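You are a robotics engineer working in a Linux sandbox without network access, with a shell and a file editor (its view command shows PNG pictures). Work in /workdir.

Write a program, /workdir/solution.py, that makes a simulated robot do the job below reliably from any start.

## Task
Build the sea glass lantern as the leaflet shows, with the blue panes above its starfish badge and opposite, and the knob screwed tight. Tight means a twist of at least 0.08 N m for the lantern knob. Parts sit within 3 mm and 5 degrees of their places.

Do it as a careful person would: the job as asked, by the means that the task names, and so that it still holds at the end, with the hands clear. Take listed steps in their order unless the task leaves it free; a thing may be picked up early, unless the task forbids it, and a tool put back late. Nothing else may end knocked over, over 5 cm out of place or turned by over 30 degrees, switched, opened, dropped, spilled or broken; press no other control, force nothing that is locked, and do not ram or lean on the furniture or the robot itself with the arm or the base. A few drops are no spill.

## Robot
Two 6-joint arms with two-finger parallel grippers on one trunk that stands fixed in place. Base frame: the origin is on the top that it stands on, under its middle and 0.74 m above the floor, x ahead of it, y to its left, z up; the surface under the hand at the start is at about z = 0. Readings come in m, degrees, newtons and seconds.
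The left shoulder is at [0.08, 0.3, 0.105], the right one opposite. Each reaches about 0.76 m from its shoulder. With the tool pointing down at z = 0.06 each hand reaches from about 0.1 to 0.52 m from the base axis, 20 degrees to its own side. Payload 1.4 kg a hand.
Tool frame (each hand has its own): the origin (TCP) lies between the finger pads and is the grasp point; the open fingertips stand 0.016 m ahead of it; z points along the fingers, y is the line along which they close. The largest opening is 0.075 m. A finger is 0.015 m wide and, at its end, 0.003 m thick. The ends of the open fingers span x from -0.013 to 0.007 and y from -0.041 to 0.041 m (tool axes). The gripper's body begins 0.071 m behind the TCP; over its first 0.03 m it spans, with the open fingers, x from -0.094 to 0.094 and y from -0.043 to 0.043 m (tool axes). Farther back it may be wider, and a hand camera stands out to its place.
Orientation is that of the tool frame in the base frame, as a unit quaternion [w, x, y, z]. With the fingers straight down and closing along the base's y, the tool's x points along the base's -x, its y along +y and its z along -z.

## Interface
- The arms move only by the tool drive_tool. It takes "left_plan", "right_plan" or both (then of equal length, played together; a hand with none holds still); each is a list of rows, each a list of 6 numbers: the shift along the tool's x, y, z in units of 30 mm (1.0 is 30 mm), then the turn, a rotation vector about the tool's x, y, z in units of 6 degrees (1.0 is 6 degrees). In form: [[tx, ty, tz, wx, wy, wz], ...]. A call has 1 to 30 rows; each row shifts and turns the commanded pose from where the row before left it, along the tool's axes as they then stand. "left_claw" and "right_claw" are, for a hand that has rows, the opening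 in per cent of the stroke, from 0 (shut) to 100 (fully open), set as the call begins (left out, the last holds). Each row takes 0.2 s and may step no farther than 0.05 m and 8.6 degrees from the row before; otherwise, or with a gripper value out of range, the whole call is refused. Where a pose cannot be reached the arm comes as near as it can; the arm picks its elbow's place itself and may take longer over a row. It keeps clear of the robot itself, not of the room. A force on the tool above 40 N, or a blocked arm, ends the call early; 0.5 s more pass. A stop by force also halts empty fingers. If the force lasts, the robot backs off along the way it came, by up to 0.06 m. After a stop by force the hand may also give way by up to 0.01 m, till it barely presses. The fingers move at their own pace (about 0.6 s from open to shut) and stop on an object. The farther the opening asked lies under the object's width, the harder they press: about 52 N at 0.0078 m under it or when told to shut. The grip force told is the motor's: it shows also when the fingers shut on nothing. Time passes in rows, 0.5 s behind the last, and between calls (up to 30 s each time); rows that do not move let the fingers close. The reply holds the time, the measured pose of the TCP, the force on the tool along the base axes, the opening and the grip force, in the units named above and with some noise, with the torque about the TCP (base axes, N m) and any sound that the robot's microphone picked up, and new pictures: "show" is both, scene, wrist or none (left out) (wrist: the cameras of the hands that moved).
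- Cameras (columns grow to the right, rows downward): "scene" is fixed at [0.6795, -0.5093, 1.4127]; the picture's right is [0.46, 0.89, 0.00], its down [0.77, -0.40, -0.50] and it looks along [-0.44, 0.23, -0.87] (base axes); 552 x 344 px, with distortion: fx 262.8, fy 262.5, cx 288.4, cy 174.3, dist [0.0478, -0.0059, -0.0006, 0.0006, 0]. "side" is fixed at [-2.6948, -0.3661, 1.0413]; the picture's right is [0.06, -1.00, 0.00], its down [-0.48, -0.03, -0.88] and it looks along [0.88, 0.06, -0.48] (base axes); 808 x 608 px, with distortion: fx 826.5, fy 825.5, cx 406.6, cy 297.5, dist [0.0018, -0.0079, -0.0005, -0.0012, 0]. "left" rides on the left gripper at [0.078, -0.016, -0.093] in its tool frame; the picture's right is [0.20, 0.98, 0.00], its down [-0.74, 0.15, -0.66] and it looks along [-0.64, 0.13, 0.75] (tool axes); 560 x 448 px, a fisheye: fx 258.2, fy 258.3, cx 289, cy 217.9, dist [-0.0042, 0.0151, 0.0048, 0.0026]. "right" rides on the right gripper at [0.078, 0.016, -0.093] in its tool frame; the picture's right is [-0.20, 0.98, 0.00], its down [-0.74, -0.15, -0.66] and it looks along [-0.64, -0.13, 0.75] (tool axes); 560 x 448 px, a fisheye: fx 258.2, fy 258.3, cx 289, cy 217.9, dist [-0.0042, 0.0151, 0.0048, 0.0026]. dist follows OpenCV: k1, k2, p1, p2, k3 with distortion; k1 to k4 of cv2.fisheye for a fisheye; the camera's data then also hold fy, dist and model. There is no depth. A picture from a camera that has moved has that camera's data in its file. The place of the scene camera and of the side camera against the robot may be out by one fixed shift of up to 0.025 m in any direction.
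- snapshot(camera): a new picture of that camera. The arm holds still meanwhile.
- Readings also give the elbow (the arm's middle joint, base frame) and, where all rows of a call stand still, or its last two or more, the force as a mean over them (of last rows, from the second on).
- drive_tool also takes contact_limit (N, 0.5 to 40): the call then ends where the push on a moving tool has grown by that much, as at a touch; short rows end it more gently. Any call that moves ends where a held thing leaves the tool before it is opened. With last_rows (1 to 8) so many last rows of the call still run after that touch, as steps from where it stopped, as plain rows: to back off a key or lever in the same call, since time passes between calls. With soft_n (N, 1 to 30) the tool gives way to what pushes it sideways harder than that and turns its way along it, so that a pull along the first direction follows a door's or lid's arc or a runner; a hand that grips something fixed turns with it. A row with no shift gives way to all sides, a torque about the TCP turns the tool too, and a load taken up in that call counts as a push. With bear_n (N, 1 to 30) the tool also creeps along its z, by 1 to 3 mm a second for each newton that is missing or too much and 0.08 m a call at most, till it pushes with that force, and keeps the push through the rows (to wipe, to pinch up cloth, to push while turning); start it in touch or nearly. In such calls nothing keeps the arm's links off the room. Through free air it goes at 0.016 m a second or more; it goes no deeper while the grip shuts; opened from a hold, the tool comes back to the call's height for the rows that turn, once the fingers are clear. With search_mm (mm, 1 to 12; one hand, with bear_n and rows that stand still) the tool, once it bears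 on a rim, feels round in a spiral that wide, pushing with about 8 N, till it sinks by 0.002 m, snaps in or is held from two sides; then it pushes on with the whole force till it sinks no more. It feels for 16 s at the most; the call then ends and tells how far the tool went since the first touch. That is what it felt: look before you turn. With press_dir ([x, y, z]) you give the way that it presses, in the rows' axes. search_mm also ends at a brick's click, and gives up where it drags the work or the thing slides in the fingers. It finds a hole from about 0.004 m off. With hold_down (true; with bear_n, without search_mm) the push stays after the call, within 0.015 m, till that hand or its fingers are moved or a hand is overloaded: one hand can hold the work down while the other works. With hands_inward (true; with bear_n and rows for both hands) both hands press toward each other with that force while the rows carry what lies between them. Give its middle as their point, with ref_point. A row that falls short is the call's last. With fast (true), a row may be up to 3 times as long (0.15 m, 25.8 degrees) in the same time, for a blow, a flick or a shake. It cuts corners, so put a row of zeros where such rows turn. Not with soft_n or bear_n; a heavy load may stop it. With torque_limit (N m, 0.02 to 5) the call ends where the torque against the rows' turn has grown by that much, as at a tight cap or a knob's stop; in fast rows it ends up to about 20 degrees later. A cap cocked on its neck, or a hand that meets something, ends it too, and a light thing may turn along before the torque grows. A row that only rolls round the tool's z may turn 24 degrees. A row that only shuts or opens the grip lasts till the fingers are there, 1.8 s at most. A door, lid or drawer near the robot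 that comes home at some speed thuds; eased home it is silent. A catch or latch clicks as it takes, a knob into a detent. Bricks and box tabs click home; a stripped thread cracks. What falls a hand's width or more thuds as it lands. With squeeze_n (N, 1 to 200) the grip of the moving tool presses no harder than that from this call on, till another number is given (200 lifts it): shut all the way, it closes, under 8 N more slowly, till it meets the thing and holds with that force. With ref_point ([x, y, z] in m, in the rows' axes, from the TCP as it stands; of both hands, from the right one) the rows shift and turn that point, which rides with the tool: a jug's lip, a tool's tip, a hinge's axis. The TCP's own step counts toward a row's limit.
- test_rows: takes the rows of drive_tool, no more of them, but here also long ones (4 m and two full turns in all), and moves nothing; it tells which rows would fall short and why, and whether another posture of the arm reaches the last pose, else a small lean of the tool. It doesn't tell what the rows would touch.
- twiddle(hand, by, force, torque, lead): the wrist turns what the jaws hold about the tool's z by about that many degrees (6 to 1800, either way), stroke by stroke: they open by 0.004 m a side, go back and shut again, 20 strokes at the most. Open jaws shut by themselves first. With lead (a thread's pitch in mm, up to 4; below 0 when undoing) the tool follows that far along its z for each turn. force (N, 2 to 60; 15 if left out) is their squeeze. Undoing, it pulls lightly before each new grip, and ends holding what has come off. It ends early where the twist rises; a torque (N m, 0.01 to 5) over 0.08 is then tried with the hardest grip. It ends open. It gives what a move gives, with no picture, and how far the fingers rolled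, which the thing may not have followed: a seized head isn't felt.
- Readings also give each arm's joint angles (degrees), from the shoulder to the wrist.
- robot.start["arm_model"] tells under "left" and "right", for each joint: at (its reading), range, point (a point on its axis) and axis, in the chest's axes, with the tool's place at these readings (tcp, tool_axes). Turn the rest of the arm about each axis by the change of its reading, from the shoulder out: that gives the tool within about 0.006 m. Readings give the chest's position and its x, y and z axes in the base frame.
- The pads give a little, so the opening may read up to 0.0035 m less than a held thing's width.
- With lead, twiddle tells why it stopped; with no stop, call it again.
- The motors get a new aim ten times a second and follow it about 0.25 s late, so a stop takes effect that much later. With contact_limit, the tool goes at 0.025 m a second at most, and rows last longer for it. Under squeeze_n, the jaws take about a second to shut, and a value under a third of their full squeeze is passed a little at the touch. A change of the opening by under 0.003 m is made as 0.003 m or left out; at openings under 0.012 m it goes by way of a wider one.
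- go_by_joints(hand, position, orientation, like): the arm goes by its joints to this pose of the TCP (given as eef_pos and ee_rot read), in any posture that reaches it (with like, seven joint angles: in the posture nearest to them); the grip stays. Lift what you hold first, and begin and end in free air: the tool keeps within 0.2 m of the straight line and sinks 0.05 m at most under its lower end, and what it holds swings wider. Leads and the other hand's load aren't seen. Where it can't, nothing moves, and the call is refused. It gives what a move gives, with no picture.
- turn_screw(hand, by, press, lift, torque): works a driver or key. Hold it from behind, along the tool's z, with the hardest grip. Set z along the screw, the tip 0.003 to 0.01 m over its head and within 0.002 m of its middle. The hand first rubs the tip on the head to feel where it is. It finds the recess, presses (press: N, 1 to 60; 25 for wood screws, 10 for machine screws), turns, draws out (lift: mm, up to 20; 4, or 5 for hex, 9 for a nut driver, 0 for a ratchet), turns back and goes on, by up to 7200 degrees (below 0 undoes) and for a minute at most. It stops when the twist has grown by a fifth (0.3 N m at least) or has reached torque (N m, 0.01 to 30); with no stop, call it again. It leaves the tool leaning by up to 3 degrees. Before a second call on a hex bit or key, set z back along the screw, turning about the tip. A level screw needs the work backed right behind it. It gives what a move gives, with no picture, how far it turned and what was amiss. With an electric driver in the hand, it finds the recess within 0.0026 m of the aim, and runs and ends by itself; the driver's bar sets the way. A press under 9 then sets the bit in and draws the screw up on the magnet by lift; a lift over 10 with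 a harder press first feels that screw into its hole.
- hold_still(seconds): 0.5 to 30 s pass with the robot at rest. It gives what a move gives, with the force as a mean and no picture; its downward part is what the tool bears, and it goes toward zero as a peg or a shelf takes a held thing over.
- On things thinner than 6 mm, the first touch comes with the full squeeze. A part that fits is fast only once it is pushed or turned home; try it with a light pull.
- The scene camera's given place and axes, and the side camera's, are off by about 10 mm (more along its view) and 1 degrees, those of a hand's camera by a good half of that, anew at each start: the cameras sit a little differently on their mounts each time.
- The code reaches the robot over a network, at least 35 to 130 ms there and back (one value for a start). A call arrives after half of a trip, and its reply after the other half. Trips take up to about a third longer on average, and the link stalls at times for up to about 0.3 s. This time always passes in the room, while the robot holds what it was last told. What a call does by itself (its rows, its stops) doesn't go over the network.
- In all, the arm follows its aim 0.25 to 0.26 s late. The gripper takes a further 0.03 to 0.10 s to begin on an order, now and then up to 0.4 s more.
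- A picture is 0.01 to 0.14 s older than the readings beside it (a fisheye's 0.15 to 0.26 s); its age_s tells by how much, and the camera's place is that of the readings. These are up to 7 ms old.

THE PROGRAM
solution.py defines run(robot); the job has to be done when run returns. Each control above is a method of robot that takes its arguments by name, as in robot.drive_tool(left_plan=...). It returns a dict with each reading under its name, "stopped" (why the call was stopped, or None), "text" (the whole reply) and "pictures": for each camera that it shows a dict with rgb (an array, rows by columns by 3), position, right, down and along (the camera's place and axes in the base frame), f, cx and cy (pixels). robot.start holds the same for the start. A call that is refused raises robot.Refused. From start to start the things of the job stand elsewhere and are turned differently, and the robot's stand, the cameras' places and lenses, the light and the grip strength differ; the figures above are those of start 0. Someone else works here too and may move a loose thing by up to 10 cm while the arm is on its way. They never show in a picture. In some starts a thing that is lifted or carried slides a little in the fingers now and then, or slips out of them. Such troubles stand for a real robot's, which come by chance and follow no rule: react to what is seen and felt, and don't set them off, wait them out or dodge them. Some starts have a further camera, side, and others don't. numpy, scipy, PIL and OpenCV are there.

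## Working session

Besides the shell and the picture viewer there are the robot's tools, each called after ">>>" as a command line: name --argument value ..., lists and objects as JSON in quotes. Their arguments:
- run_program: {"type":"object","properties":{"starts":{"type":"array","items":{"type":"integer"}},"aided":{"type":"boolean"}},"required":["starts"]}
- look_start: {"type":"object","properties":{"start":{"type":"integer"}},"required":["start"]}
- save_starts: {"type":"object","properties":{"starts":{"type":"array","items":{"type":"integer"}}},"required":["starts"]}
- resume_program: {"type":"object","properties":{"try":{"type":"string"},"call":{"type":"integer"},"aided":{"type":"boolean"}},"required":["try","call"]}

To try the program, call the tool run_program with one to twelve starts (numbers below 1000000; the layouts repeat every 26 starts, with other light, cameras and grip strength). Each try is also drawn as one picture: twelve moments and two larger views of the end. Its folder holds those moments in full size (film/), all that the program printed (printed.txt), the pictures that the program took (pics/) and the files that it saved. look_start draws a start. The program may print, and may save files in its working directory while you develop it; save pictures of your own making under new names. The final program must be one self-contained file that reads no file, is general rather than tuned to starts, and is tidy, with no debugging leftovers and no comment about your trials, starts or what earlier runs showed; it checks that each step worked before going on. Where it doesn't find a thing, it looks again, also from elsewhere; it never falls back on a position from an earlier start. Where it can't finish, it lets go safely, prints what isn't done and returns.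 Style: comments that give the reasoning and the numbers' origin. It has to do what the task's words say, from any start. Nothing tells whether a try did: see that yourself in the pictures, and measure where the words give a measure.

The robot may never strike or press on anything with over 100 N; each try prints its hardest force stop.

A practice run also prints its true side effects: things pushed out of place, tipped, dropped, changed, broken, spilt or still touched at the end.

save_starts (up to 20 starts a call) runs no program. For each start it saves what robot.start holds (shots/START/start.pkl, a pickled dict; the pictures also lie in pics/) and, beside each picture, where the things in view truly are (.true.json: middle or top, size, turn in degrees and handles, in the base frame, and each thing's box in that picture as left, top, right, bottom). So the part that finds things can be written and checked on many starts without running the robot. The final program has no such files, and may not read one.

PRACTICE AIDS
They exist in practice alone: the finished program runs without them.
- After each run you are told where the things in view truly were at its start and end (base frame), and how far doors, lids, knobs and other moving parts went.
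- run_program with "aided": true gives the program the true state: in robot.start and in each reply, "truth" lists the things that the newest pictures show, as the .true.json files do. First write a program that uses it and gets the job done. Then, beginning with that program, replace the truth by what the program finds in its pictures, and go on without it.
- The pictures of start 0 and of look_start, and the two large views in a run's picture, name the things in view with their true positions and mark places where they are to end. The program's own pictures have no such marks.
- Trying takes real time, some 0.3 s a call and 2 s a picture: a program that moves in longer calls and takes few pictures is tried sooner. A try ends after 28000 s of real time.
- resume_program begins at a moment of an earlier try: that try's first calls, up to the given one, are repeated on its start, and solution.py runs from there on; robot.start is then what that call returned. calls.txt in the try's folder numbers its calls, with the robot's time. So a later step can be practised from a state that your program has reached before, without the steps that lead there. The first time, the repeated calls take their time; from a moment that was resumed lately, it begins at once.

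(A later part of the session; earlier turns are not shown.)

```bash
cd /workdir; cat src/e_belief.py src/f_chain.py src/g_fit.py src/h_search.py
```

```text
# ----------------------------------------------------------------------------------------------
# What is believed: one Kalman filter over the arm's faults and the poses of all things.
# ----------------------------------------------------------------------------------------------

def spread(shift_mm, turn_deg):
    """The covariance of a twist, from standard deviations (one, or one for each axis)."""
    sigma = np.r_[np.full(3, MM) * shift_mm, np.full(3, DEG) * turn_deg]
    return np.diag(sigma ** 2)


class Belief:
    def __init__(self):
        self.cov = np.zeros((0, 0))
        self.members = []

    def add(self, member, cov):
        self.members.append(member)
        self.cov = block_diag(self.cov, cov)
        return slice(len(self.cov) - len(cov), len(self.cov))

    def relation(self, frame, thing):
        """The thing's pose in a frame (None: the table's), and how the state bears on it."""
        if frame is None:
            return thing.pose(), thing.gain()
        T = inv(frame.pose()) @ thing.pose()
        return T, thing.gain() - adjoint(inv(T)) @ frame.gain()

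    def learn(self, gain, info, pull):
        """Takes in a measurement of gain @ state, given in information form."""
        PH = self.cov @ gain.T
        K = PH @ np.linalg.inv(np.eye(len(info)) + info @ gain @ PH)
        step = K @ pull
        self.cov -= K @ info @ PH.T
        self.cov = (self.cov + self.cov.T) / 2
        for member in self.members:
            member.nudge(step[member.slot])


class Thing:
    """A pose that rides on a parent (None: the table), with a shape."""

    def __init__(self, belief, name, shape, parent=None, local=np.eye(4), cov=np.zeros((6, 6))):
        self.belief, self.name, self.shape = belief, name, shape
        self.parent, self.local = parent, local
        self.slot = belief.add(self, cov)

    def nudge(self, step):
        self.local = self.local @ from_twist(step)

    def pose(self):
        return self.local if self.parent is None else self.parent.pose() @ self.local

    def gain(self):
        if self.parent is None:
            H = np.zeros((6, len(self.belief.cov)))
        else:
            H = adjoint(inv(self.local)) @ self.parent.gain()
        H[:, self.slot] += np.eye(6)
        return H

    def put(self, parent, local, cov):
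        """Forgets where the thing was."""
        self.parent, self.local = parent, local
        self.belief.cov[self.slot, :] = self.belief.cov[:, self.slot] = 0
        self.loosen(cov)

    def loosen(self, cov):
        self.belief.cov[self.slot, self.slot] += cov

    def turn(self, T):
        """Takes other axes for a thing that looks the same in them."""
        self.local, A, P = self.local @ T, adjoint(inv(T)), self.belief.cov
        P[self.slot, :] = A @ P[self.slot, :]
        P[:, self.slot] = P[:, self.slot] @ A.T

    def hand_over(self, parent):
        """Lets the thing ride on another parent from now on."""
        self.local, H = self.belief.relation(parent, self)
        self.parent = parent
        P = self.belief.cov
        P[self.slot, :] = H @ P
        P[:, self.slot] = P @ H.T

    def confine(self, frame, local, cov):
        """Learns that the thing lies at `local` in a frame, within cov."""
        T, H = self.belief.relation(frame, self)
        info = np.linalg.inv(cov)
        self.belief.learn(H, info, info @ to_twist(inv(T) @ local))


# ----------------------------------------------------------------------------------------------
# The arm's chain. "Read" joint angles are the motors'; "true" ones include the arm's faults.
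# ----------------------------------------------------------------------------------------------

def reading_pose(reply, hand):
    w, x, y, z = reply[hand + "_ee_rot"]
    return pose(reply[hand + "_eef_pos"], Rotation.from_quat([x, y, z, w]).as_matrix())


class Chain:
    def __init__(self, start, hand):
        model, chest = start["arm_model"][hand], np.array(start["chest position"])
        self.hand = hand
        self.used = [k for k, (low, high) in enumerate(model["range"]) if high > low]
        self.zero, self.limits, axes, points = (np.array(model[key], float)[self.used]
                                                for key in ("at", "range", "axis", "point"))
        self.axes, self.points = unit(axes), points + chest
        self.tool = pose(model["tcp"] + chest,
                         Rotation.from_matrix(np.transpose(model["tool_axes"])).as_matrix())
        self.screws = np.zeros((6, 4, 4))
        self.screws[:, :3, :3] = np.cross(np.eye(3), self.axes[:, None])
        self.screws[:, :3, 3] = np.cross(self.points, self.axes)

    def links(self, q, mount=np.eye(4)):
        """For joint angles (..., 6): the tool's pose, and each joint's point and axis."""
        a = ((q - self.zero) * DEG)[..., None, None]
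        T = np.eye(4) + np.sin(a) * self.screws + (1 - np.cos(a)) * (self.screws @ self.screws)
        T[..., 0, :, :] = mount @ T[..., 0, :, :]
        for k in range(1, 6):
            T[..., k, :, :] = T[..., k - 1, :, :] @ T[..., k, :, :]
        points = (T[..., :3, :3] @ self.points[..., None])[..., 0] + T[..., :3, 3]
        return T[..., 5, :, :] @ self.tool, points, (T[..., :3, :3] @ self.axes[..., None])[..., 0]

    def jacobian(self, q, mount=np.eye(4)):
        """The tool's pose, and its shift and turn along the table's axes per degree."""
        T, points, axes = self.links(q, mount)
        J = np.concatenate([np.cross(axes, T[..., None, :3, 3] - points), axes], -1)
        return T, np.swapaxes(J, -1, -2) * DEG

    def solve(self, targets, q, mount=np.eye(4), limits=None):
        """Joint angles for a stack of poses, from a first guess, and which poses were reached."""
        low, high = (self.limits if limits is None else limits).T
        q = np.broadcast_to(q, (len(targets), 6)).copy()
        scale = np.array([1, 1, 1, 0.2, 0.2, 0.2])      # a turn counts by the hand's length
        active = np.arange(len(q))
        for _ in range(25):
            T, J = self.jacobian(q[active], mount)
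            turn = targets[active, :3, :3] @ np.swapaxes(T[:, :3, :3], 1, 2)
            miss = np.c_[targets[active, :3, 3] - T[:, :3, 3], rotvec(turn)] * scale
            far = np.abs(miss).max(1) > 0.02 * MM
            active, miss, J = active[far], miss[far], J[far] * scale[:, None]
            if not len(active):
                break
            Jt = np.swapaxes(J, 1, 2)
            step = np.linalg.solve(Jt @ J + 1e-9 * np.eye(6), Jt @ miss[..., None])[..., 0]
            step *= 25 / np.maximum(np.abs(step).max(1, keepdims=True), 25)
            q[active] = np.clip(q[active] + step, low, high)
        return q, ~np.isin(np.arange(len(q)), active)

    def read(self, reply):
        """The joint angles, sharpened by the tool's pose, which is told with finer digits."""
        q = np.array(reply[self.hand + "_joint angles"])[self.used]
        T, J = self.jacobian(q)
        told = reading_pose(reply, self.hand)
        miss = np.r_[told[:3, 3] - T[:3, 3], rotvec(told[:3, :3] @ T[:3, :3].T)]
        W = np.linalg.inv(spread(0.1, 0.05))
        return q + np.linalg.solve(J.T @ W @ J + np.eye(6) / 0.05 ** 2, J.T @ W @ miss)


class Tool:
    """The tool's true frame. Its unknowns: the twist of the arm's mount; for each joint an offset,
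    a scale error and a sag under gravity; and a rest that changes as the joints move (play)."""
    PLAY = np.array([0.1, 0.1, 0.12, 0.15, 0.15, 0.15])     # degrees

    def __init__(self, belief, chain, q):
        self.belief, self.chain, self.q = belief, chain, q
        self.mount, self.faults = np.eye(4), np.zeros(24)
        self.foot = pose(chain.points[0])
        sigma = np.r_[[1.8] * 6, [0.3] * 6, 0, 0.1, 0.12, 0.4, 0.4, 0, self.PLAY]
        self.slot = belief.add(self, block_diag(spread(3, 0.7), np.diag(sigma ** 2)))
        self.known = None

    def nudge(self, step):
        self.mount = self.mount @ self.foot @ from_twist(step[:6]) @ inv(self.foot)
        self.faults = self.faults + step[6:]
        self.known = None

    def terms(self, q):
        """What each of a joint's four faults is multiplied with: (..., 4, 6)."""
        T, points, axes = self.chain.links(q)
        # Rough masses: 1 kg at the elbow, 0.6 kg at the wrist, 1.1 kg in the hand.
        masses = [(1.0, points[..., 2, :], 2), (0.6, points[..., 3, :], 3),
                  (1.1, apply(T, (-0.044, 0, -0.12)), 6)]
        torque = sum(9.8 * m * np.cross(axes, at[..., None, :] - points)[..., 2] * (np.arange(6) < n)
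                     for m, at, n in masses)
        one = np.ones_like(torque)
        return np.stack([one, (q - self.chain.zero) * DEG, -torque, one], -2)

    def bend(self, q):
        """True minus read joint angles."""
        return (self.terms(q) * self.faults.reshape(4, 6)).sum(-2)

    def stand_at(self, q):
        """The joints now read q. The play is forgotten over some 15 degrees of travel."""
        keep = np.exp(-np.abs(q - self.q) / 15 - np.abs(q - self.q).max() / 60)
        play = slice(self.slot.stop - 6, self.slot.stop)
        P = self.belief.cov
        P[play, :] *= keep[:, None]
        P[:, play] *= keep
        P[play, play] += np.diag((1 - keep ** 2) * self.PLAY ** 2)
        self.faults[-6:] *= keep
        self.q, self.known = q, None

    def pose_at(self, q):
        return self.chain.links(q + self.bend(q), self.mount)[0]

    def pose(self):
        if self.known is None:
            self.known = self.pose_at(self.q)
        return self.known

    def gain(self):
        T, J = self.chain.jacobian(self.q + self.bend(self.q), self.mount)
        J = block_diag(T[:3, :3].T, T[:3, :3].T) @ J
        H = np.zeros((6, len(self.belief.cov)))
        H[:, self.slot] = np.hstack([adjoint(inv(T) @ self.mount @ self.foot)]
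                                    + [J * term for term in self.terms(self.q)])
        return H


# ----------------------------------------------------------------------------------------------
# Fitting a shape's edges to a picture.
# ----------------------------------------------------------------------------------------------

class Outline:
    """The edge points of a shape that a picture shows, with the shape at pose T in the camera's
    axes and `others` (shape, pose) standing in the way."""

    def __init__(self, picture, shape, T, others):
        eye = inv(T)[:3, 3]
        points, tangents, dark, line = shape.edges(eye)
        X = apply(T, points)
        keep = np.flatnonzero(picture.at(picture.valid, picture.project(X)))
        keep = keep[shape.shows(eye, points[keep], line[keep])]
        for other, place in others:
            if len(keep):
                back = inv(place)
                keep = keep[~other.hides(back[:3, 3], apply(back, X[keep]), 0.4 * MM)]
        pixels = picture.project(X[keep])
        # Pixels per metre along each of the shape's axes.
        slope = np.stack([picture.project(X[keep] + 1e-6 * T[:3, k]) - pixels
                          for k in range(3)], 2) / 1e-6
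        along = (slope @ tangents[keep, :, None])[..., 0]
        scale = picture.focal[0] / np.linalg.norm(X[keep], axis=1)
        sideways = np.linalg.norm(along, axis=1) > 0.3 * scale      # not seen end on
        keep, slope, along = keep[sideways], slope[sideways], unit(along[sideways])
        self.points, self.tangents, self.line = points[keep], tangents[keep], line[keep]
        self.pixels, self.normals = pixels[sideways], np.c_[-along[:, 1], along[:, 0]]
        across = (self.normals[:, None] @ slope)[:, 0]
        self.dark = np.sign((across * dark[keep]).sum(1))
        self.slope = np.c_[across, np.cross(self.points, across)]     # pixels per twist
        # The points of one edge share their errors, so a long edge counts as a few points.
        self.weight = (3 / np.maximum(np.bincount(self.line)[self.line], 3)) ** 0.7
        # Two edges side by side blur into one, which lies at neither's place.
        apart = self.pixels[:, None] - self.pixels
        self.crowded = ((self.line[:, None] != self.line)
                        & (np.abs(self.normals @ self.normals.T) > 0.95)
                        & (np.abs(apart @ self.normals[..., None])[..., 0] < 3)
                        & (np.abs(apart @ along[..., None])[..., 0] < 7)).any(1)
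        self.blur = np.hypot(np.where(self.crowded, 1.1, 0.5), 0.2 * MM * scale[sideways])


def align(A, peaks, strength, weight, blur, starts, rounds):
    """Finds the step u, a priori normal with unit spread, that brings the edge points (moved by
    A @ u pixels) onto peaks. All starts are drawn toward their nearest peaks, each round with
    less added blur and fewer starts left."""
    u = starts
    for extra, count in rounds:
        width = np.hypot(blur, extra).astype(np.float32)
        miss = (peaks - (u @ A.T).astype(np.float32)[..., None]) / width[:, None]
        like = strength * np.exp(-0.5 * np.minimum(miss * miss, 50))
        score = np.log(1 + like.max(2) / 0.1) @ weight - 0.5 * (u * u).sum(1)
        best = np.argsort(-score)[:count]
        like = like[best]
        total = like.sum(2) + 1e-12
        aim = (like * peaks).sum(2) / total
        w = weight * total / (total + 0.1) * np.minimum(total * 3, 1) / width ** 2
        info = (A.T * w[:, None]) @ A
        pull = (w * aim) @ A
        u = np.linalg.solve(info + np.eye(6), pull[..., None])[..., 0]
    return u[0], score[best[0]], w[0], aim[0], total[0]


class Fit:
    """The pose near `expected` (covariance cov) at which the shape's edges match the picture.
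    match: the share of edge points found; score: the evidence for this pose."""

    def __init__(self, picture, shape, expected, cov, others):
        values, vectors = np.linalg.eigh(cov)
        root = vectors * np.sqrt(np.maximum(values, 0))
        random = np.random.default_rng(0)
        self.shape, self.pose = shape, expected
        self.match = self.score = self.seen = 0.0
        u, share, last = np.zeros(6), 1.0, False
        while True:
            outline = Outline(picture, shape, self.pose, others)
            if len(outline.pixels) < 6:
                return
            A = outline.slope @ root
            doubt = share * np.percentile(np.linalg.norm(A, axis=1), 80)        # pixels
            peaks, strength = picture.peaks(outline.pixels, outline.normals, outline.dark,
                                            int(np.clip(3 * doubt + 2, 4, 30)))
            starts = u + share * 1.3 * random.normal(size=(int(min(100 * doubt, 700)) + 1, 6))
            starts[0] = u
            rounds = [(doubt / 2, 40), (doubt / 3, 30), (doubt / 5, 15), (doubt / 8, 8),
                      (doubt / 16, 3), (doubt / 16, 1)]
            u, score, w, aim, found = align(A, peaks + (A @ u).astype(np.float32)[:, None], strength,
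                                            outline.weight, outline.blur, starts, rounds)
            self.pose = expected @ from_twist(root @ u)
            if last:
                break
            last = doubt < 4
            share *= 0 if last else 0.3
        self.outline, self.step, self.score = outline, root @ u, score
        self.misses = np.where(found > 0.02, aim - A @ u, np.nan)
        self.seen = outline.weight.sum()
        self.match = np.minimum(found * 3, 1) @ outline.weight / self.seen
        self.info = (outline.slope.T * w) @ outline.slope
        self.pull = (w * aim) @ outline.slope

    def teach(self, belief, gain):
        """Passes the fit on, allowing for faults of the shape, the lens and the linear model."""
        floor = spread(0.12 * self.shape.rough + 0.03 * np.linalg.norm(self.step[:3]) / MM,
                       0.08 * self.shape.rough + 0.03 * np.linalg.norm(self.step[3:]) / DEG)
        soften = np.linalg.inv(np.eye(6) + self.info @ floor)
        belief.learn(gain, soften @ self.info, soften @ self.pull)


# ----------------------------------------------------------------------------------------------
# Searching pictures for a shape whose place is not known.
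# ----------------------------------------------------------------------------------------------

SMALL = 0.05        # the radius under which a thing counts as small


def sphere_points(count):
    z = 1 - (2 * np.arange(count) + 1) / count
    a = np.arange(count) * np.pi * (3 - 5 ** 0.5)
    return np.c_[np.sqrt(1 - z * z) * np.cos(a), np.sqrt(1 - z * z) * np.sin(a), z]


class View:
    """A picture made ready for a search: the camera's pose, its colours, and what is not yet
    covered by known things (shape, pose)."""

    def __init__(self, picture, camera, white, covers):
        self.picture, self.back = picture, inv(camera).astype(np.float32)
        self.colours = picture.colours(white)
        self.soft = cv2.GaussianBlur(picture.channels, (0, 0), 1.2)
        steps = np.linalg.norm(np.gradient(self.soft, axis=(0, 1)), axis=(0, 3))
        steps = cv2.dilate(steps * picture.valid, np.ones((25, 25), np.uint8))
        self.busy = steps / (steps + 8)
        self.free = picture.valid.copy()
        for shape, T in covers:
            for hull, _ in shape.solids:
                triangles = hull.points[hull.simplices]
                X = apply(self.back @ T, np.vstack([hull.points, triangles.mean(1),
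                                                    *(triangles + triangles[:, [1, 2, 0]]) / 2]))
                X = X[X[:, 2] > 0.1 * np.linalg.norm(X, axis=1)]
                if len(X) > 2:
                    rim = cv2.convexHull(picture.project(X).astype(np.int32))
                    cv2.fillConvexPoly(self.free, rim, 0)

    def agreement(self, X, paints):
        """For sets of spots in the camera's axes: how well they show their colours, and how much
        that counts, by the share of them that is in sight."""
        pixels = self.picture.project(X.astype(np.float32))
        free = self.picture.at(self.free, pixels)
        x, y = np.moveaxis((pixels * free[..., None]).astype(int), 2, 0)
        return (self.colours[y, x, paints] * free).sum(1) / (free.sum(1) + 1e-6), free.mean(1) ** 2


class Template:
    """What a shape looks like from each side: coloured spots, and edges with the way across."""
    SIDES = sphere_points(160)
    COUNT = 40

    def __init__(self, shape):
        self.shape = shape
        size = (len(self.SIDES), self.COUNT)
        self.made = np.zeros(size[0], bool)
        self.spots, self.edges, self.across = np.zeros((3, *size, 3), np.float32)
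        self.paints, self.dark = np.zeros((2, *size), int)

    def make(self, k):
        shape, side, random = self.shape, self.SIDES[k], np.random.default_rng(k)
        eye = shape.middle + 0.35 * side
        points, normals, paints = (a[:600] for a in shape.skin)
        chance = np.maximum(normals @ side, 0) * ~shape.hides(eye, points, -0.15 * MM)
        # Each colour gets its say, however little of it there is.
        chance /= np.sqrt(np.bincount(paints, chance)[paints] + 1)
        pick = random.choice(len(points), self.COUNT, p=chance / chance.sum())
        self.spots[k], self.paints[k] = points[pick], paints[pick]
        points, tangents, dark, line = shape.edges(eye)
        across = np.cross(tangents, side)
        seen = np.flatnonzero(shape.shows(eye, points, line) & (np.linalg.norm(across, axis=1) > 0.3))
        pick = seen[np.linspace(0, len(seen) - 1, self.COUNT).astype(int)] if len(seen) else 0
        self.edges[k], self.across[k] = points[pick], unit(across[pick])
        self.dark[k] = np.sign((across[pick] * dark[pick]).sum(-1))
        self.made[k] = True

    def rate(self, views, poses, width=None):
        """How well the colours agree, for each pose; with a width, times how much the picture
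        changes over that width across the edges."""
        total, weight = np.zeros((2, len(poses)))
        for view in views:
            picture, T = view.picture, view.back @ poses.astype(np.float32)
            middle = apply(T, self.shape.middle)
            side = (-(middle[:, None] @ T[:, :3, :3])[:, 0] @ self.SIDES.T.astype(np.float32)).argmax(1)
            for k in np.unique(side[~self.made[side]]):
                self.make(k)
            value, share = view.agreement(apply(T, self.spots[side]), self.paints[side])
            if width:
                one, two = (picture.project(apply(T, self.edges[side] + e * self.across[side]))
                            for e in (width, -width))
                both = picture.at(view.free, one) * picture.at(view.free, two)
                change = picture.at(view.soft, one) - picture.at(view.soft, two)
                size = np.linalg.norm(change, axis=2) * (change[..., 0] * self.dark[side] <= 0)
                value *= (both * size / (size + 30)).sum(1) / (both.sum(1) + 4)
            total, weight = total + share * value, weight + share
        return total / (weight + 0.25)


def scatter(random, poses, middle, shift_mm, turn_deg):
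    """The poses, each shifted along and turned about the table's axes at random."""
    moved = poses.copy()
    turn = Rotation.from_rotvec(random.normal(size=(len(poses), 3)) * turn_deg * DEG).as_matrix()
    moved[:, :3, :3] = turn @ poses[:, :3, :3]
    moved[:, :3, 3] += apply(poses, middle) - apply(moved, middle) \
        + random.normal(size=(len(poses), 3)) * shift_mm * MM
    return moved


def distinct(poses, scores, shape, count):
    """The best poses, none of them near a better one."""
    marks = apply(poses, [shape.middle, shape.middle + shape.radius * EZ / 2])
    left, chosen = np.argsort(-scores), []
    while len(left) and len(chosen) < count:
        chosen.append(left[0])
        left = left[np.linalg.norm(marks[left] - marks[left[0]], axis=2).max(1) > shape.radius / 3]
    return poses[chosen], scores[chosen]


def grid_step(shape):
    return float(np.clip(shape.radius / 6, 6 * MM, 16 * MM))


def likely_places(views, shape, rests, grid, count):
    """Sifts a grid of places (rows, columns, 3) with spots taken from all resting poses."""
    random = np.random.default_rng(0)
    points, normals, paints = (a[:400] for a in shape.skin)
    poses = rests[random.integers(len(rests), size=len(points))]
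    up = np.argsort(-(poses[:, 2, :3] * normals).sum(1) + random.random(len(points)))[:20]
    spots = (poses[up, :3, :3] @ points[up, :, None])[..., 0] + poses[up, :3, 3]
    places = grid.reshape(-1, 3)
    total, weight = np.zeros((2, len(places)))
    for view in views:
        middles = view.picture.project(apply(view.back, places + spots.mean(0)))
        near = np.flatnonzero(np.abs(middles - view.picture.centre).max(1) < 300)
        value, share = view.agreement(apply(view.back, places[near, None] + spots), paints[up])
        if shape.radius < SMALL:
            # Walls and glare have pale colours too, but no sharp edges.
            value *= view.picture.at(view.busy, middles[near])
        total[near] += share * value
        weight[near] += share
    score = (total / (weight + 0.25)).reshape(grid.shape[:2]).astype(np.float32)
    if shape.radius < SMALL:
        # No one patch may crowd out the others: only its best place and those around count.
        patch = np.ones((5, 5), np.uint8)
        score = cv2.dilate(score * (score == cv2.dilate(score, np.ones((7, 7), np.uint8))), patch)
    return places[np.argsort(-score.ravel())[:count]]


def search(views, shape, grid, aslant, guesses):
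    """The likeliest few poses of a shape that rests on one of the grid's places, and the guesses,
    each with its score. aslant(poses) tells by how many degrees it may lean there."""
    template, random = Template(shape), np.random.default_rng(0)
    step_mm = grid_step(shape) / MM
    step_deg = np.clip(1.3 * grid_step(shape) / shape.radius / DEG, 10, 30)
    rests = np.array([shape.resting(yaw, tilt) for tilt in shape.tilts for yaw in
                      np.arange(0, max(shape.period, 1) if tilt % 180 == 0 else 360, step_deg)])
    places = likely_places(views, shape, rests, grid, min(1200, 20000 // len(rests)))
    poses = np.tile(rests, (len(places), 1, 1))
    poses[:, :3, 3] += np.repeat(places, len(rests), 0)
    scores = np.concatenate([template.rate(views, part, 0.5 * step_mm * MM)
                             for part in np.array_split(poses, len(poses) // 2000 + 1)])
    seeds = distinct(poses, scores, shape, 24)[0]
    for share in (0.6, 0.5, 0.3, 0.2):
        turns = np.outer(aslant(seeds), (1, 1, 0)) + step_deg * EZ
        poses, turns = (np.repeat(a, 1600 // len(seeds), 0) for a in (seeds, turns))
        poses = scatter(random, poses, shape.middle, share * np.array([step_mm, step_mm, 4]),
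                        share * turns).reshape(len(seeds), -1, 4, 4)
        poses[:, 0] = seeds
        width = max(2, 0.7 * share * step_mm) * MM
        scores = template.rate(views, poses.reshape(-1, 4, 4), width).reshape(len(seeds), -1)
        seeds, scores = distinct(poses[np.arange(len(seeds)), scores.argmax(1)], scores.max(1),
                                 shape, max(6, len(seeds) * 2 // 3))
    seeds = np.array([*seeds[:6], *guesses])
    return zip(seeds, template.rate(views, seeds, width))
```

```bash
cd /workdir; cat src/i_world.py src/j_plan.py
```

```text
# ----------------------------------------------------------------------------------------------
# The world as the right hand's camera shows it. The fixed cameras are too far off to help: a
# pixel of theirs is 3 to 5 mm, and the fits have 0.2 mm of play.
# ----------------------------------------------------------------------------------------------

def camera_pose(data):
    axes = np.transpose([data["right"], data["down"], data["along"]])
    return pose(data["position"], Rotation.from_matrix(axes).as_matrix())


def slack(thing, shift_mm, turn_deg):
    """The covariance of a shift, and of a turn about the thing's middle."""
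    A = adjoint(shift(*thing.shape.middle))
    return A @ spread(shift_mm, turn_deg) @ A.T


def in_pads(thing, shift_mm, turn_deg):
    """The covariance of a held thing's shift and turn, given in the hand's axes at the pads."""
    A = adjoint(inv(thing.local) @ shift(z=6 * MM))
    return A @ spread(shift_mm, turn_deg) @ A.T


class Shot:
    """A picture, with the joint angles and the hand's shape that go with it."""

    def __init__(self, picture, q, hand):
        self.picture, self.q, self.hand = picture, q, hand


class World:
    def __init__(self, start):
        self.belief = Belief()
        self.chain = Chain(start, "right")
        self.tool = Tool(self.belief, self.chain, self.chain.read(start))
        data = start["pictures"]["right"]
        mount = inv(reading_pose(start, "right")) @ camera_pose(data)
        self.camera = Thing(self.belief, "camera", None, self.tool, mount,
                            spread(np.array([3.5, 5, 5]), 0.45))
        self.hand = Thing(self.belief, "hand", None, self.tool, cov=spread(0.1, 0.3))
        self.things = []
        self.floors = []                # (thing, half sizes, height) of tops that things stand on
        self.white = (1.03, 1.0, 0.92)  # warm room light, till the base's top tells better
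        self.note(start)
        # The fingers show in every picture, and tell how the camera sits on its mount.
        self.track(self.hand, self.shot(start))

    def note(self, reply):
        self.tool.stand_at(self.chain.read(reply))
        self.hand.shape = hand_shape(round(reply["right_grip_width"] / MM, 1))

    def shot(self, reply):
        return Shot(Picture(reply["pictures"]["right"]), self.tool.q, self.hand.shape)

    def add(self, name, shape, *where):
        self.things.append(Thing(self.belief, name, shape, *where))
        return self.things[-1]

    def riders(self, thing):
        return [other for other in self.things
                if other.parent is thing or (other.parent and other.parent.parent is thing)]

    def lose(self, thing):
        """Takes a thing off the map till it is found again."""
        thing.hand_over(None)
        if thing in self.things:
            self.things.remove(thing)

    # Following things that are known.

    def standing(self, back, shot, but):
        """The shapes that may hide the things in `but`, with their poses in the camera's axes."""
        hand = inv(self.camera.local) @ self.hand.local
        return [(shot.hand, hand)] * (self.hand not in but) + [
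            (thing.shape, hand @ thing.local if thing.parent is self.hand else back @ thing.pose())
            for thing in self.things if thing not in but]

    def track(self, thing, shot, budged=None):
        """Learns from the thing's edges in a picture. It is also tried that the thing has budged,
        by about this covariance or far more; that is believed only if it fits clearly better."""
        T, H = self.belief.relation(self.camera, thing)
        cov = H @ self.belief.cov @ H.T
        others = self.standing(inv(self.camera.pose()), shot, [thing])
        fit, leeway = Fit(shot.picture, thing.shape, T, cov, others), 0
        for scale in (1, 6) if budged is not None and fit.seen > 8 else ():
            wide = Fit(shot.picture, thing.shape, T, cov + scale * budged, others)
            debug_wide(thing, fit, wide, scale)
            if wide.match > max(0.7, fit.match) and wide.score > 1.05 * fit.score + 4:
                fit, leeway = wide, scale * budged
            if fit.match > 0.75:
                break
        thing.loosen(leeway)
        if fit.seen > 8 and fit.match > 0.55:
            fit.teach(self.belief, H)
        thing.fit = fit

    def observe(self, shot, doubted=()):
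        """Follows all things, the best known first, as they pin down the camera for the rest.
        A held thing can only slide along the pads, and turn between them."""
        def doubt(thing):
            H = self.belief.relation(self.camera, thing)[1]
            return thing in doubted, np.trace((H @ self.belief.cov @ H.T)[3:, 3:]) * thing.shape.rough

        for thing in sorted(self.things, key=doubt):
            if thing.parent is self.hand:
                self.track(thing, shot, in_pads(thing, (3, 0.1, 3), (0.2, 5, 0.2)))
            else:
                self.track(thing, shot, slack(thing, 4, 5) if thing in doubted else None)

    def replay(self, things, shots):
        """Follows these things through earlier pictures."""
        now = self.tool.q
        for shot in shots:
            self.tool.stand_at(shot.q)
            for thing in things:
                self.track(thing, shot)
        self.tool.stand_at(now)

    # Finding things.

    def floor(self, points):
        """The height of the table, board or base under each point."""
        height = np.zeros(len(points))
        for thing, half, top in self.floors:
            inside = (np.abs(apply(inv(thing.pose()), points)[:, :2]) < half).all(1)
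            height[inside] = top
        return height

    def view(self, shot, sought):
        flat = [thing for thing, _, top in self.floors if top <= BOARD * MM]
        tool = self.tool.pose_at(shot.q)
        covers = [(thing.shape, tool @ thing.local if thing.parent is self.hand else thing.pose())
                  for thing in self.things if thing not in sought + flat]
        return View(shot.picture, tool @ self.camera.local, self.white, covers + [(shot.hand, tool)])

    def leaning(self, shape, T, sought):
        """Whether a thing at this pose lies across a step or against another thing."""
        corners = apply(T, shape.corners)
        around = np.vstack([corners + 3 * MM * np.array([x, y, 0]) for x, y in CORNERS])
        if not shape.loose:
            return False
        return np.ptp(self.floor(around)) > 0 or any(
            thing.shape.distance(apply(inv(thing.pose()), corners + (0, 0, 2 * MM))).min() < 0
            for thing in self.things if thing not in sought and thing.shape.loose)

    def doubt(self, shape, T, sought, shift_mm):
        """The covariance of a pose that a search has given."""
        A = adjoint(inv(T) @ shift(*apply(T, shape.middle)))
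        turn = np.clip(0.25 / shape.radius, 2, 10)
        tilt = turn if self.leaning(shape, T, sought) else 2
        return A @ spread(shift_mm, np.array([tilt, tilt, turn])) @ A.T

    def seek(self, shape, shots, sought=(), near=None, guesses=(), least=0.55):
        """The pose at which the pictures show the shape, anywhere within the arm's reach or near
        a point, and the pictures in the order of how well they show it; None if they don't.
        `sought` are the known things that the shape stands for."""
        sought = list(sought)
        views, step = [self.view(shot, sought) for shot in shots], grid_step(shape)
        if near is None:
            x, y = np.meshgrid(np.arange(-0.1, 0.72, step), np.arange(-0.5, 0.6, step))
        else:
            x, y = np.meshgrid(*[np.arange(-0.13, 0.13, step)] * 2)
        places = np.c_[x.ravel(), y.ravel(), 0 * x.ravel()]
        places[:, :2] += (self.chain.points[0] if near is None else near)[:2]
        places[:, 2] = self.floor(places)

        def aslant(poses):
            return [min(20, 0.7 / shape.radius) if self.leaning(shape, T, sought) else 1.5
                    for T in poses]

        best, found = 0.0, None
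        for seed, score in search(views, shape, places.reshape(*x.shape, 3), aslant, guesses):
            cov = self.doubt(shape, seed, sought, 3 + shape.radius / (40 * MM))
            fits = [Fit(shot.picture, shape, view.back @ seed, cov,
                        self.standing(view.back, shot, sought)) for shot, view in zip(shots, views)]
            seen = np.array([fit.seen / np.linalg.norm(fit.pose[:3, 3]) for fit in fits]) + 1e-9
            match = seen @ [fit.match for fit in fits] / seen.sum()
            # Some 40 per cent of the edge points find a step by chance.
            worth = score * match * sum(max(fit.score - 0.6 * fit.seen, 0) for fit in fits) ** 0.5
            debug("  seed", seed[:3, 3].round(3), "tilt %.0f colour %.2f match %.2f worth %.2f" % (angle_between(seed[:3, 2], EZ), score, match, worth))
            if match > least and worth > max(best, 1.0):
                order = np.argsort(-seen * [fit.match for fit in fits])
                best, found = worth, (seed, [shots[k] for k in order])
        return found

    def settle(self, thing):
        """A thing that lies wholly on one top, nearly as it would rest there, does rest there."""
        T, shape = thing.pose(), thing.shape
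        tilt = angle_between(T[:3, 2], EZ)
        rest = min(shape.tilts, key=lambda rest: abs(rest - tilt))
        if abs(tilt - rest) > 12 or self.leaning(shape, T, [thing]):
            return
        middle = apply(T, shape.middle)
        turn = spin(rest - tilt, unit(np.cross(EZ, T[:3, 2])))
        level = shift(*middle) @ turn @ shift(*-middle) @ T
        level[2, 3] -= apply(level, shape.corners)[:, 2].min()
        level[2, 3] += self.floor(middle[None])[0] if shape.loose else 0
        if abs(level[2, 3] - T[2, 3]) < 8 * MM + 0.2 * shape.radius:
            A = adjoint(inv(level) @ shift(*apply(level, shape.middle)))
            if rest % 180:      # on its side it may still roll, and its shape is known less well
                cov = A @ spread(np.array([500, 500, 0.6]), np.array([2, 2, 200])) @ A.T \
                    + spread(0, np.array([0, 0, 200 * (shape.period == 0)]))
            else:
                cov = A @ spread(np.array([500, 500, 0.2]), np.array([0.1, 0.1, 200])) @ A.T
            thing.confine(None, level, cov)

    def place(self, thing, found, riders=()):
        """Puts a thing where it was found, and refines that with the pictures that show it."""
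        T, shots = found
        if thing not in self.things:
            self.things.append(thing)
        thing.put(None, T, self.doubt(thing.shape, T, [thing], 4 + thing.shape.radius / (8 * MM)))
        self.replay([thing, *riders], shots[:1])
        if not thing.shape.loose:
            self.settle(thing)
        self.replay([thing, *riders], shots[1:])

    def samples(self, thing, points, normal, shots):
        """The pixels at points of one of the thing's faces, in the pictures that show that face,
        and how well they agree with each colour."""
        rgb, colours = [], []
        for shot in shots:
            view = self.view(shot, [thing])
            T = view.back @ thing.pose()
            X = apply(T, points)
            seen = -unit(X) @ T[:3, :3] @ normal > 0.2
            for shape, place in self.standing(view.back, shot, [thing]):
                seen &= ~shape.hides(inv(place)[:3, 3], apply(inv(place), X), 2 * MM)
            pixels = shot.picture.project(X[seen])
            pixels = pixels[shot.picture.at(shot.picture.valid, pixels) > 0]
            rgb.append(shot.picture.at(shot.picture.rgb, pixels))
            colours.append(shot.picture.at(view.colours, pixels))
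        return np.vstack(rgb), dict(zip(COLOURS, np.vstack(colours).T))


# ----------------------------------------------------------------------------------------------
# Planning. The arm does not keep clear of the room by itself.
# ----------------------------------------------------------------------------------------------

def thin(points, cell):
    return points[np.unique(np.floor(points / cell), axis=0, return_index=True)[1]]


@lru_cache(None)
def hand_probe(opening):
    """Balls (x, y, z, radius) in the tool's axes that cover the hand; coarser far from the tips."""
    shape = hand_shape(opening)
    points = np.vstack([shape.corners, shape.points, shape.skin[0]])
    zones = ((-20, 20, 5, 0), (-62.5, -20, 11, 2), (-200, -62.5, 20, 7))
    balls = []
    for low, high, cell, radius in zones:
        own = thin(points[(points[:, 2] >= low * MM) & (points[:, 2] < high * MM)], cell * MM)
        balls.append(np.c_[own, np.full(len(own), radius * MM)])
    camera = [(86, 18, -102, 30), (55, 10, -100, 22), (25, 5, -92, 20)]
    return np.vstack(balls + [np.array(camera) * MM])


class Planner:
    def __init__(self, world, start):
        self.world, self.chain, self.tool = world, world.chain, world.tool
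        # Room is left for corrections, and the elbow stays off its stretch (at 14 degrees).
        self.limits = self.chain.limits + (2.5, -2.5)
        self.limits[2, 0] = 24
        self.limits[4] = 15, 165
        # The mast between the arms has a round foot, and leans back.
        mast = Shape()
        mast.drum((53, 0), (53, 50), (35, 110))
        mast.solid([(x - 0.27 * (z - 100), y, z) for x in (-25, 25) for y in (-25, 25) for z in (100, 700)])
        other = Shape()
        other.block((-115, 115), (-65, 65), (-260, 25))
        self.fixed = [(mast.finish(), shift(-0.015)), (other.finish(), reading_pose(start, "left"))]
        random = np.random.default_rng(0)
        self.resorts = self.solve(np.array([
            self.stance(*random.uniform((-60, 0.18, 0.17, 10, -30), (90, 0.42, 0.33, 60, 30)))
            for _ in range(300)]))
        self.resorts = self.resorts[0][self.resorts[1]]

    def stance(self, azimuth, reach, height, tilt, roll):
        """A tool pose about the arm's first axis, with the fingers leaning outward by tilt."""
        return shift(*self.chain.points[0, :2]) @ spin(azimuth) @ shift(reach, 0, height) \
            @ spin(180 - tilt, EY) @ spin(roll)

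    def solve(self, targets, guess=None, leeway=0.0):
        """The joint readings that put the true tool at each pose, and which poses it reaches."""
        if guess is None:
            guess = np.tile([0.0, 25, 80, 50, 90, 0], (len(targets), 1))
            away = apply(targets, (-0.044, 0, -0.17)) - self.chain.points[0]
            guess[:, 0] = np.arctan2(away[:, 1], away[:, 0]) / DEG
        q, reached = self.chain.solve(targets, guess, self.tool.mount, self.limits + (-8, 8))
        q = q - self.tool.bend(q - self.tool.bend(q))
        return q, reached & (self.spare(q) > -leeway)

    def lever(self, q, spot):
        """Where a spot of the tool is, and how it moves for each degree of the three large joints."""
        T, J = self.chain.jacobian(q + self.tool.bend(q), self.tool.mount)
        return apply(T, spot), J[:3, :3] + np.cross(J[3:, :3].T, T[:3, :3] @ spot).T

    def raised(self, q, spot, height):
        """The joint angles that lift a spot of the tool with the wrist left as it is, by a height
        or as far as the elbow allows."""
        goal = self.lever(q, spot)[0]
        for _ in range(8):
            goal = goal + height / 8 * EZ
            point, J = self.lever(q, spot)
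            higher = q + np.r_[np.linalg.solve(J, goal - point), 0, 0, 0]
            if higher[2] < self.limits[2, 0] - 4:
                break
            q = higher
        return q

    def spare(self, q):
        """How far the joints are from their limits, in degrees."""
        return np.minimum(q - self.limits[:, 0], self.limits[:, 1] - q).min(-1)

    def obstacles(self, ignore=()):
        return self.fixed + [(thing.shape, thing.pose()) for thing in self.world.things
                             if thing.parent is not self.world.hand and thing not in ignore]

    def clearance(self, q, opening, obstacles, load=None):
        """For each row of q, how far the arm stays from the table and the obstacles, up to
        30 mm. The load is a shape with its pose in the hand."""
        T, joints, _ = self.chain.links(q + self.tool.bend(q), self.tool.mount)
        balls = hand_probe(round(opening / MM))
        if load is not None:
            points = apply(load[1], load[0].cloud)
            balls = np.vstack([balls, np.c_[points, np.zeros(len(points))]])
        # The wrist's two motors and the forearm.
        links = [joints[:, 4]] + [joints[:, 3] + s * (joints[:, 2] - joints[:, 3])
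                                  for s in np.linspace(0, 1, 6)]
        points = np.concatenate([apply(T, balls[:, :3]), np.stack(links, 1)], 1).astype(np.float32)
        radii = np.r_[balls[:, 3], [0.05] * len(links)].astype(np.float32)
        lows = points[..., 2] - radii
        room = np.minimum(lows.min(1), 30 * MM)
        for shape, place in obstacles:
            corners = apply(place, shape.corners)
            rows, columns = np.nonzero(lows < corners[:, 2].max() + 30 * MM)
            own = apply(inv(place).astype(np.float32), points[rows, columns])
            box = np.maximum(shape.low - own, own - shape.high).max(1) - radii[columns]
            near = box < room[rows]
            if near.any():
                gap = np.maximum(shape.distance(own[near]) - radii[columns[near]], box[near])
                np.minimum.at(room, rows[near], gap)
        return room

    def vantages(self, thing, opening):
        """Two postures from which the camera has a thing's place in sight, from different sides.
        That place lies ahead of the hand, where the fingers hide nothing."""
        middle = apply(thing.pose(), thing.shape.middle)
        back = 70 * MM + thing.shape.radius
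        poses = np.array([shift(*middle) @ spin(azimuth) @ spin(180 - tilt, EY) @ shift(-0.02, 0, -far)
                          for azimuth in range(0, 360, 20) for tilt in (0, 15, 30, 45, 60)
                          for far in (back, back + 0.05)])
        q, reached = self.solve(poses)
        q = q[reached]
        q = q[self.clearance(q, opening, self.obstacles()) > 20 * MM]
        eyes = (self.tool.pose_at(q) @ self.world.camera.local)[:, :3, 3]
        points = apply(thing.pose(), thing.shape.cloud[::len(thing.shape.cloud) // 40 + 1])
        others = [(shape, inv(T)) for shape, T in self.obstacles([thing, *self.world.riders(thing)])]
        hidden = [np.any([shape.hides(apply(T, eye), apply(T, points), -2 * MM) for shape, T in others], 0)
                  for eye in eyes]
        rays = middle - eyes
        worth = (1.05 - np.mean(hidden, -1)) / np.linalg.norm(rays, axis=1) * (1 - unit(rays)[:, 2])
        if not len(q):
            return []
        first = worth.argmax()
        apart = np.linalg.norm(unit(rays) - unit(rays[first]), axis=1)
        return [q[first], q[(worth * np.minimum(apart, 0.6)).argmax()]]

    def line(self, a, b, degrees=2.0):
        return np.linspace(a, b, int(np.abs(b - a).max() / degrees) + 2)

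    def path(self, start, goal, opening, load=None, margin=15 * MM):
        """Joint angles to go through, along straight lines in joint space; None if none is free.
        Near its ends a way needs only as much room as the ends have themselves."""
        obstacles = self.obstacles()
        ends = np.array([start, goal])
        tips = self.tool.pose_at(ends)[:, :3, 3]
        at_ends = self.clearance(ends, opening, obstacles, load)

        def free(a, b):
            way = self.line(a, b)
            far = np.linalg.norm(self.tool.pose_at(way)[:, None, :3, 3] - tips, axis=2)
            need = np.minimum((at_ends - 0.5 * MM + 0.1 * far).min(1), margin)
            return all((self.clearance(way[part], opening, obstacles, load) >= need[part]).all()
                       for part in (slice(2, None, 4), slice(None)) if len(way[part]))

        if free(start, goal):
            return [goal]
        # Otherwise by way of poses above the ends, or of the resorts high over the table.
        above = np.array([shift(z=up) @ T @ spin(lean, EY) @ shift(z=-back)
                          for T in self.tool.pose_at(ends) for up in (0.02, 0.05, 0.09, 0.14)
                          for lean in (0, -15, -30) for back in (0, 0.04)])
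        above, reached = self.solve(above)
        nodes = np.vstack([above[reached], self.resorts])
        nodes = nodes[self.clearance(nodes, opening, obstacles, load) > 0.6 * margin]
        nodes = np.vstack([ends, nodes])
        weights = np.array([1, 1, 1, 0.7, 0.6, 0.4])
        lengths = np.linalg.norm((nodes[:, None] - nodes) * weights, axis=2) + 8
        lengths[0, 1] = lengths[1, 0] = 0
        passed = set()
        for _ in range(250):
            before = dijkstra(lengths, indices=0, return_predecessors=True)[1]
            if before[1] < 0:
                break
            route = [1]
            while route[0]:
                route.insert(0, before[route[0]])
            for a, b in zip(route, route[1:]):
                if (a, b) not in passed and not free(nodes[a], nodes[b]):
                    lengths[a, b] = lengths[b, a] = 0
                    break
                passed.add((a, b))
            else:
                return list(nodes[route[1:]])
        return None
```

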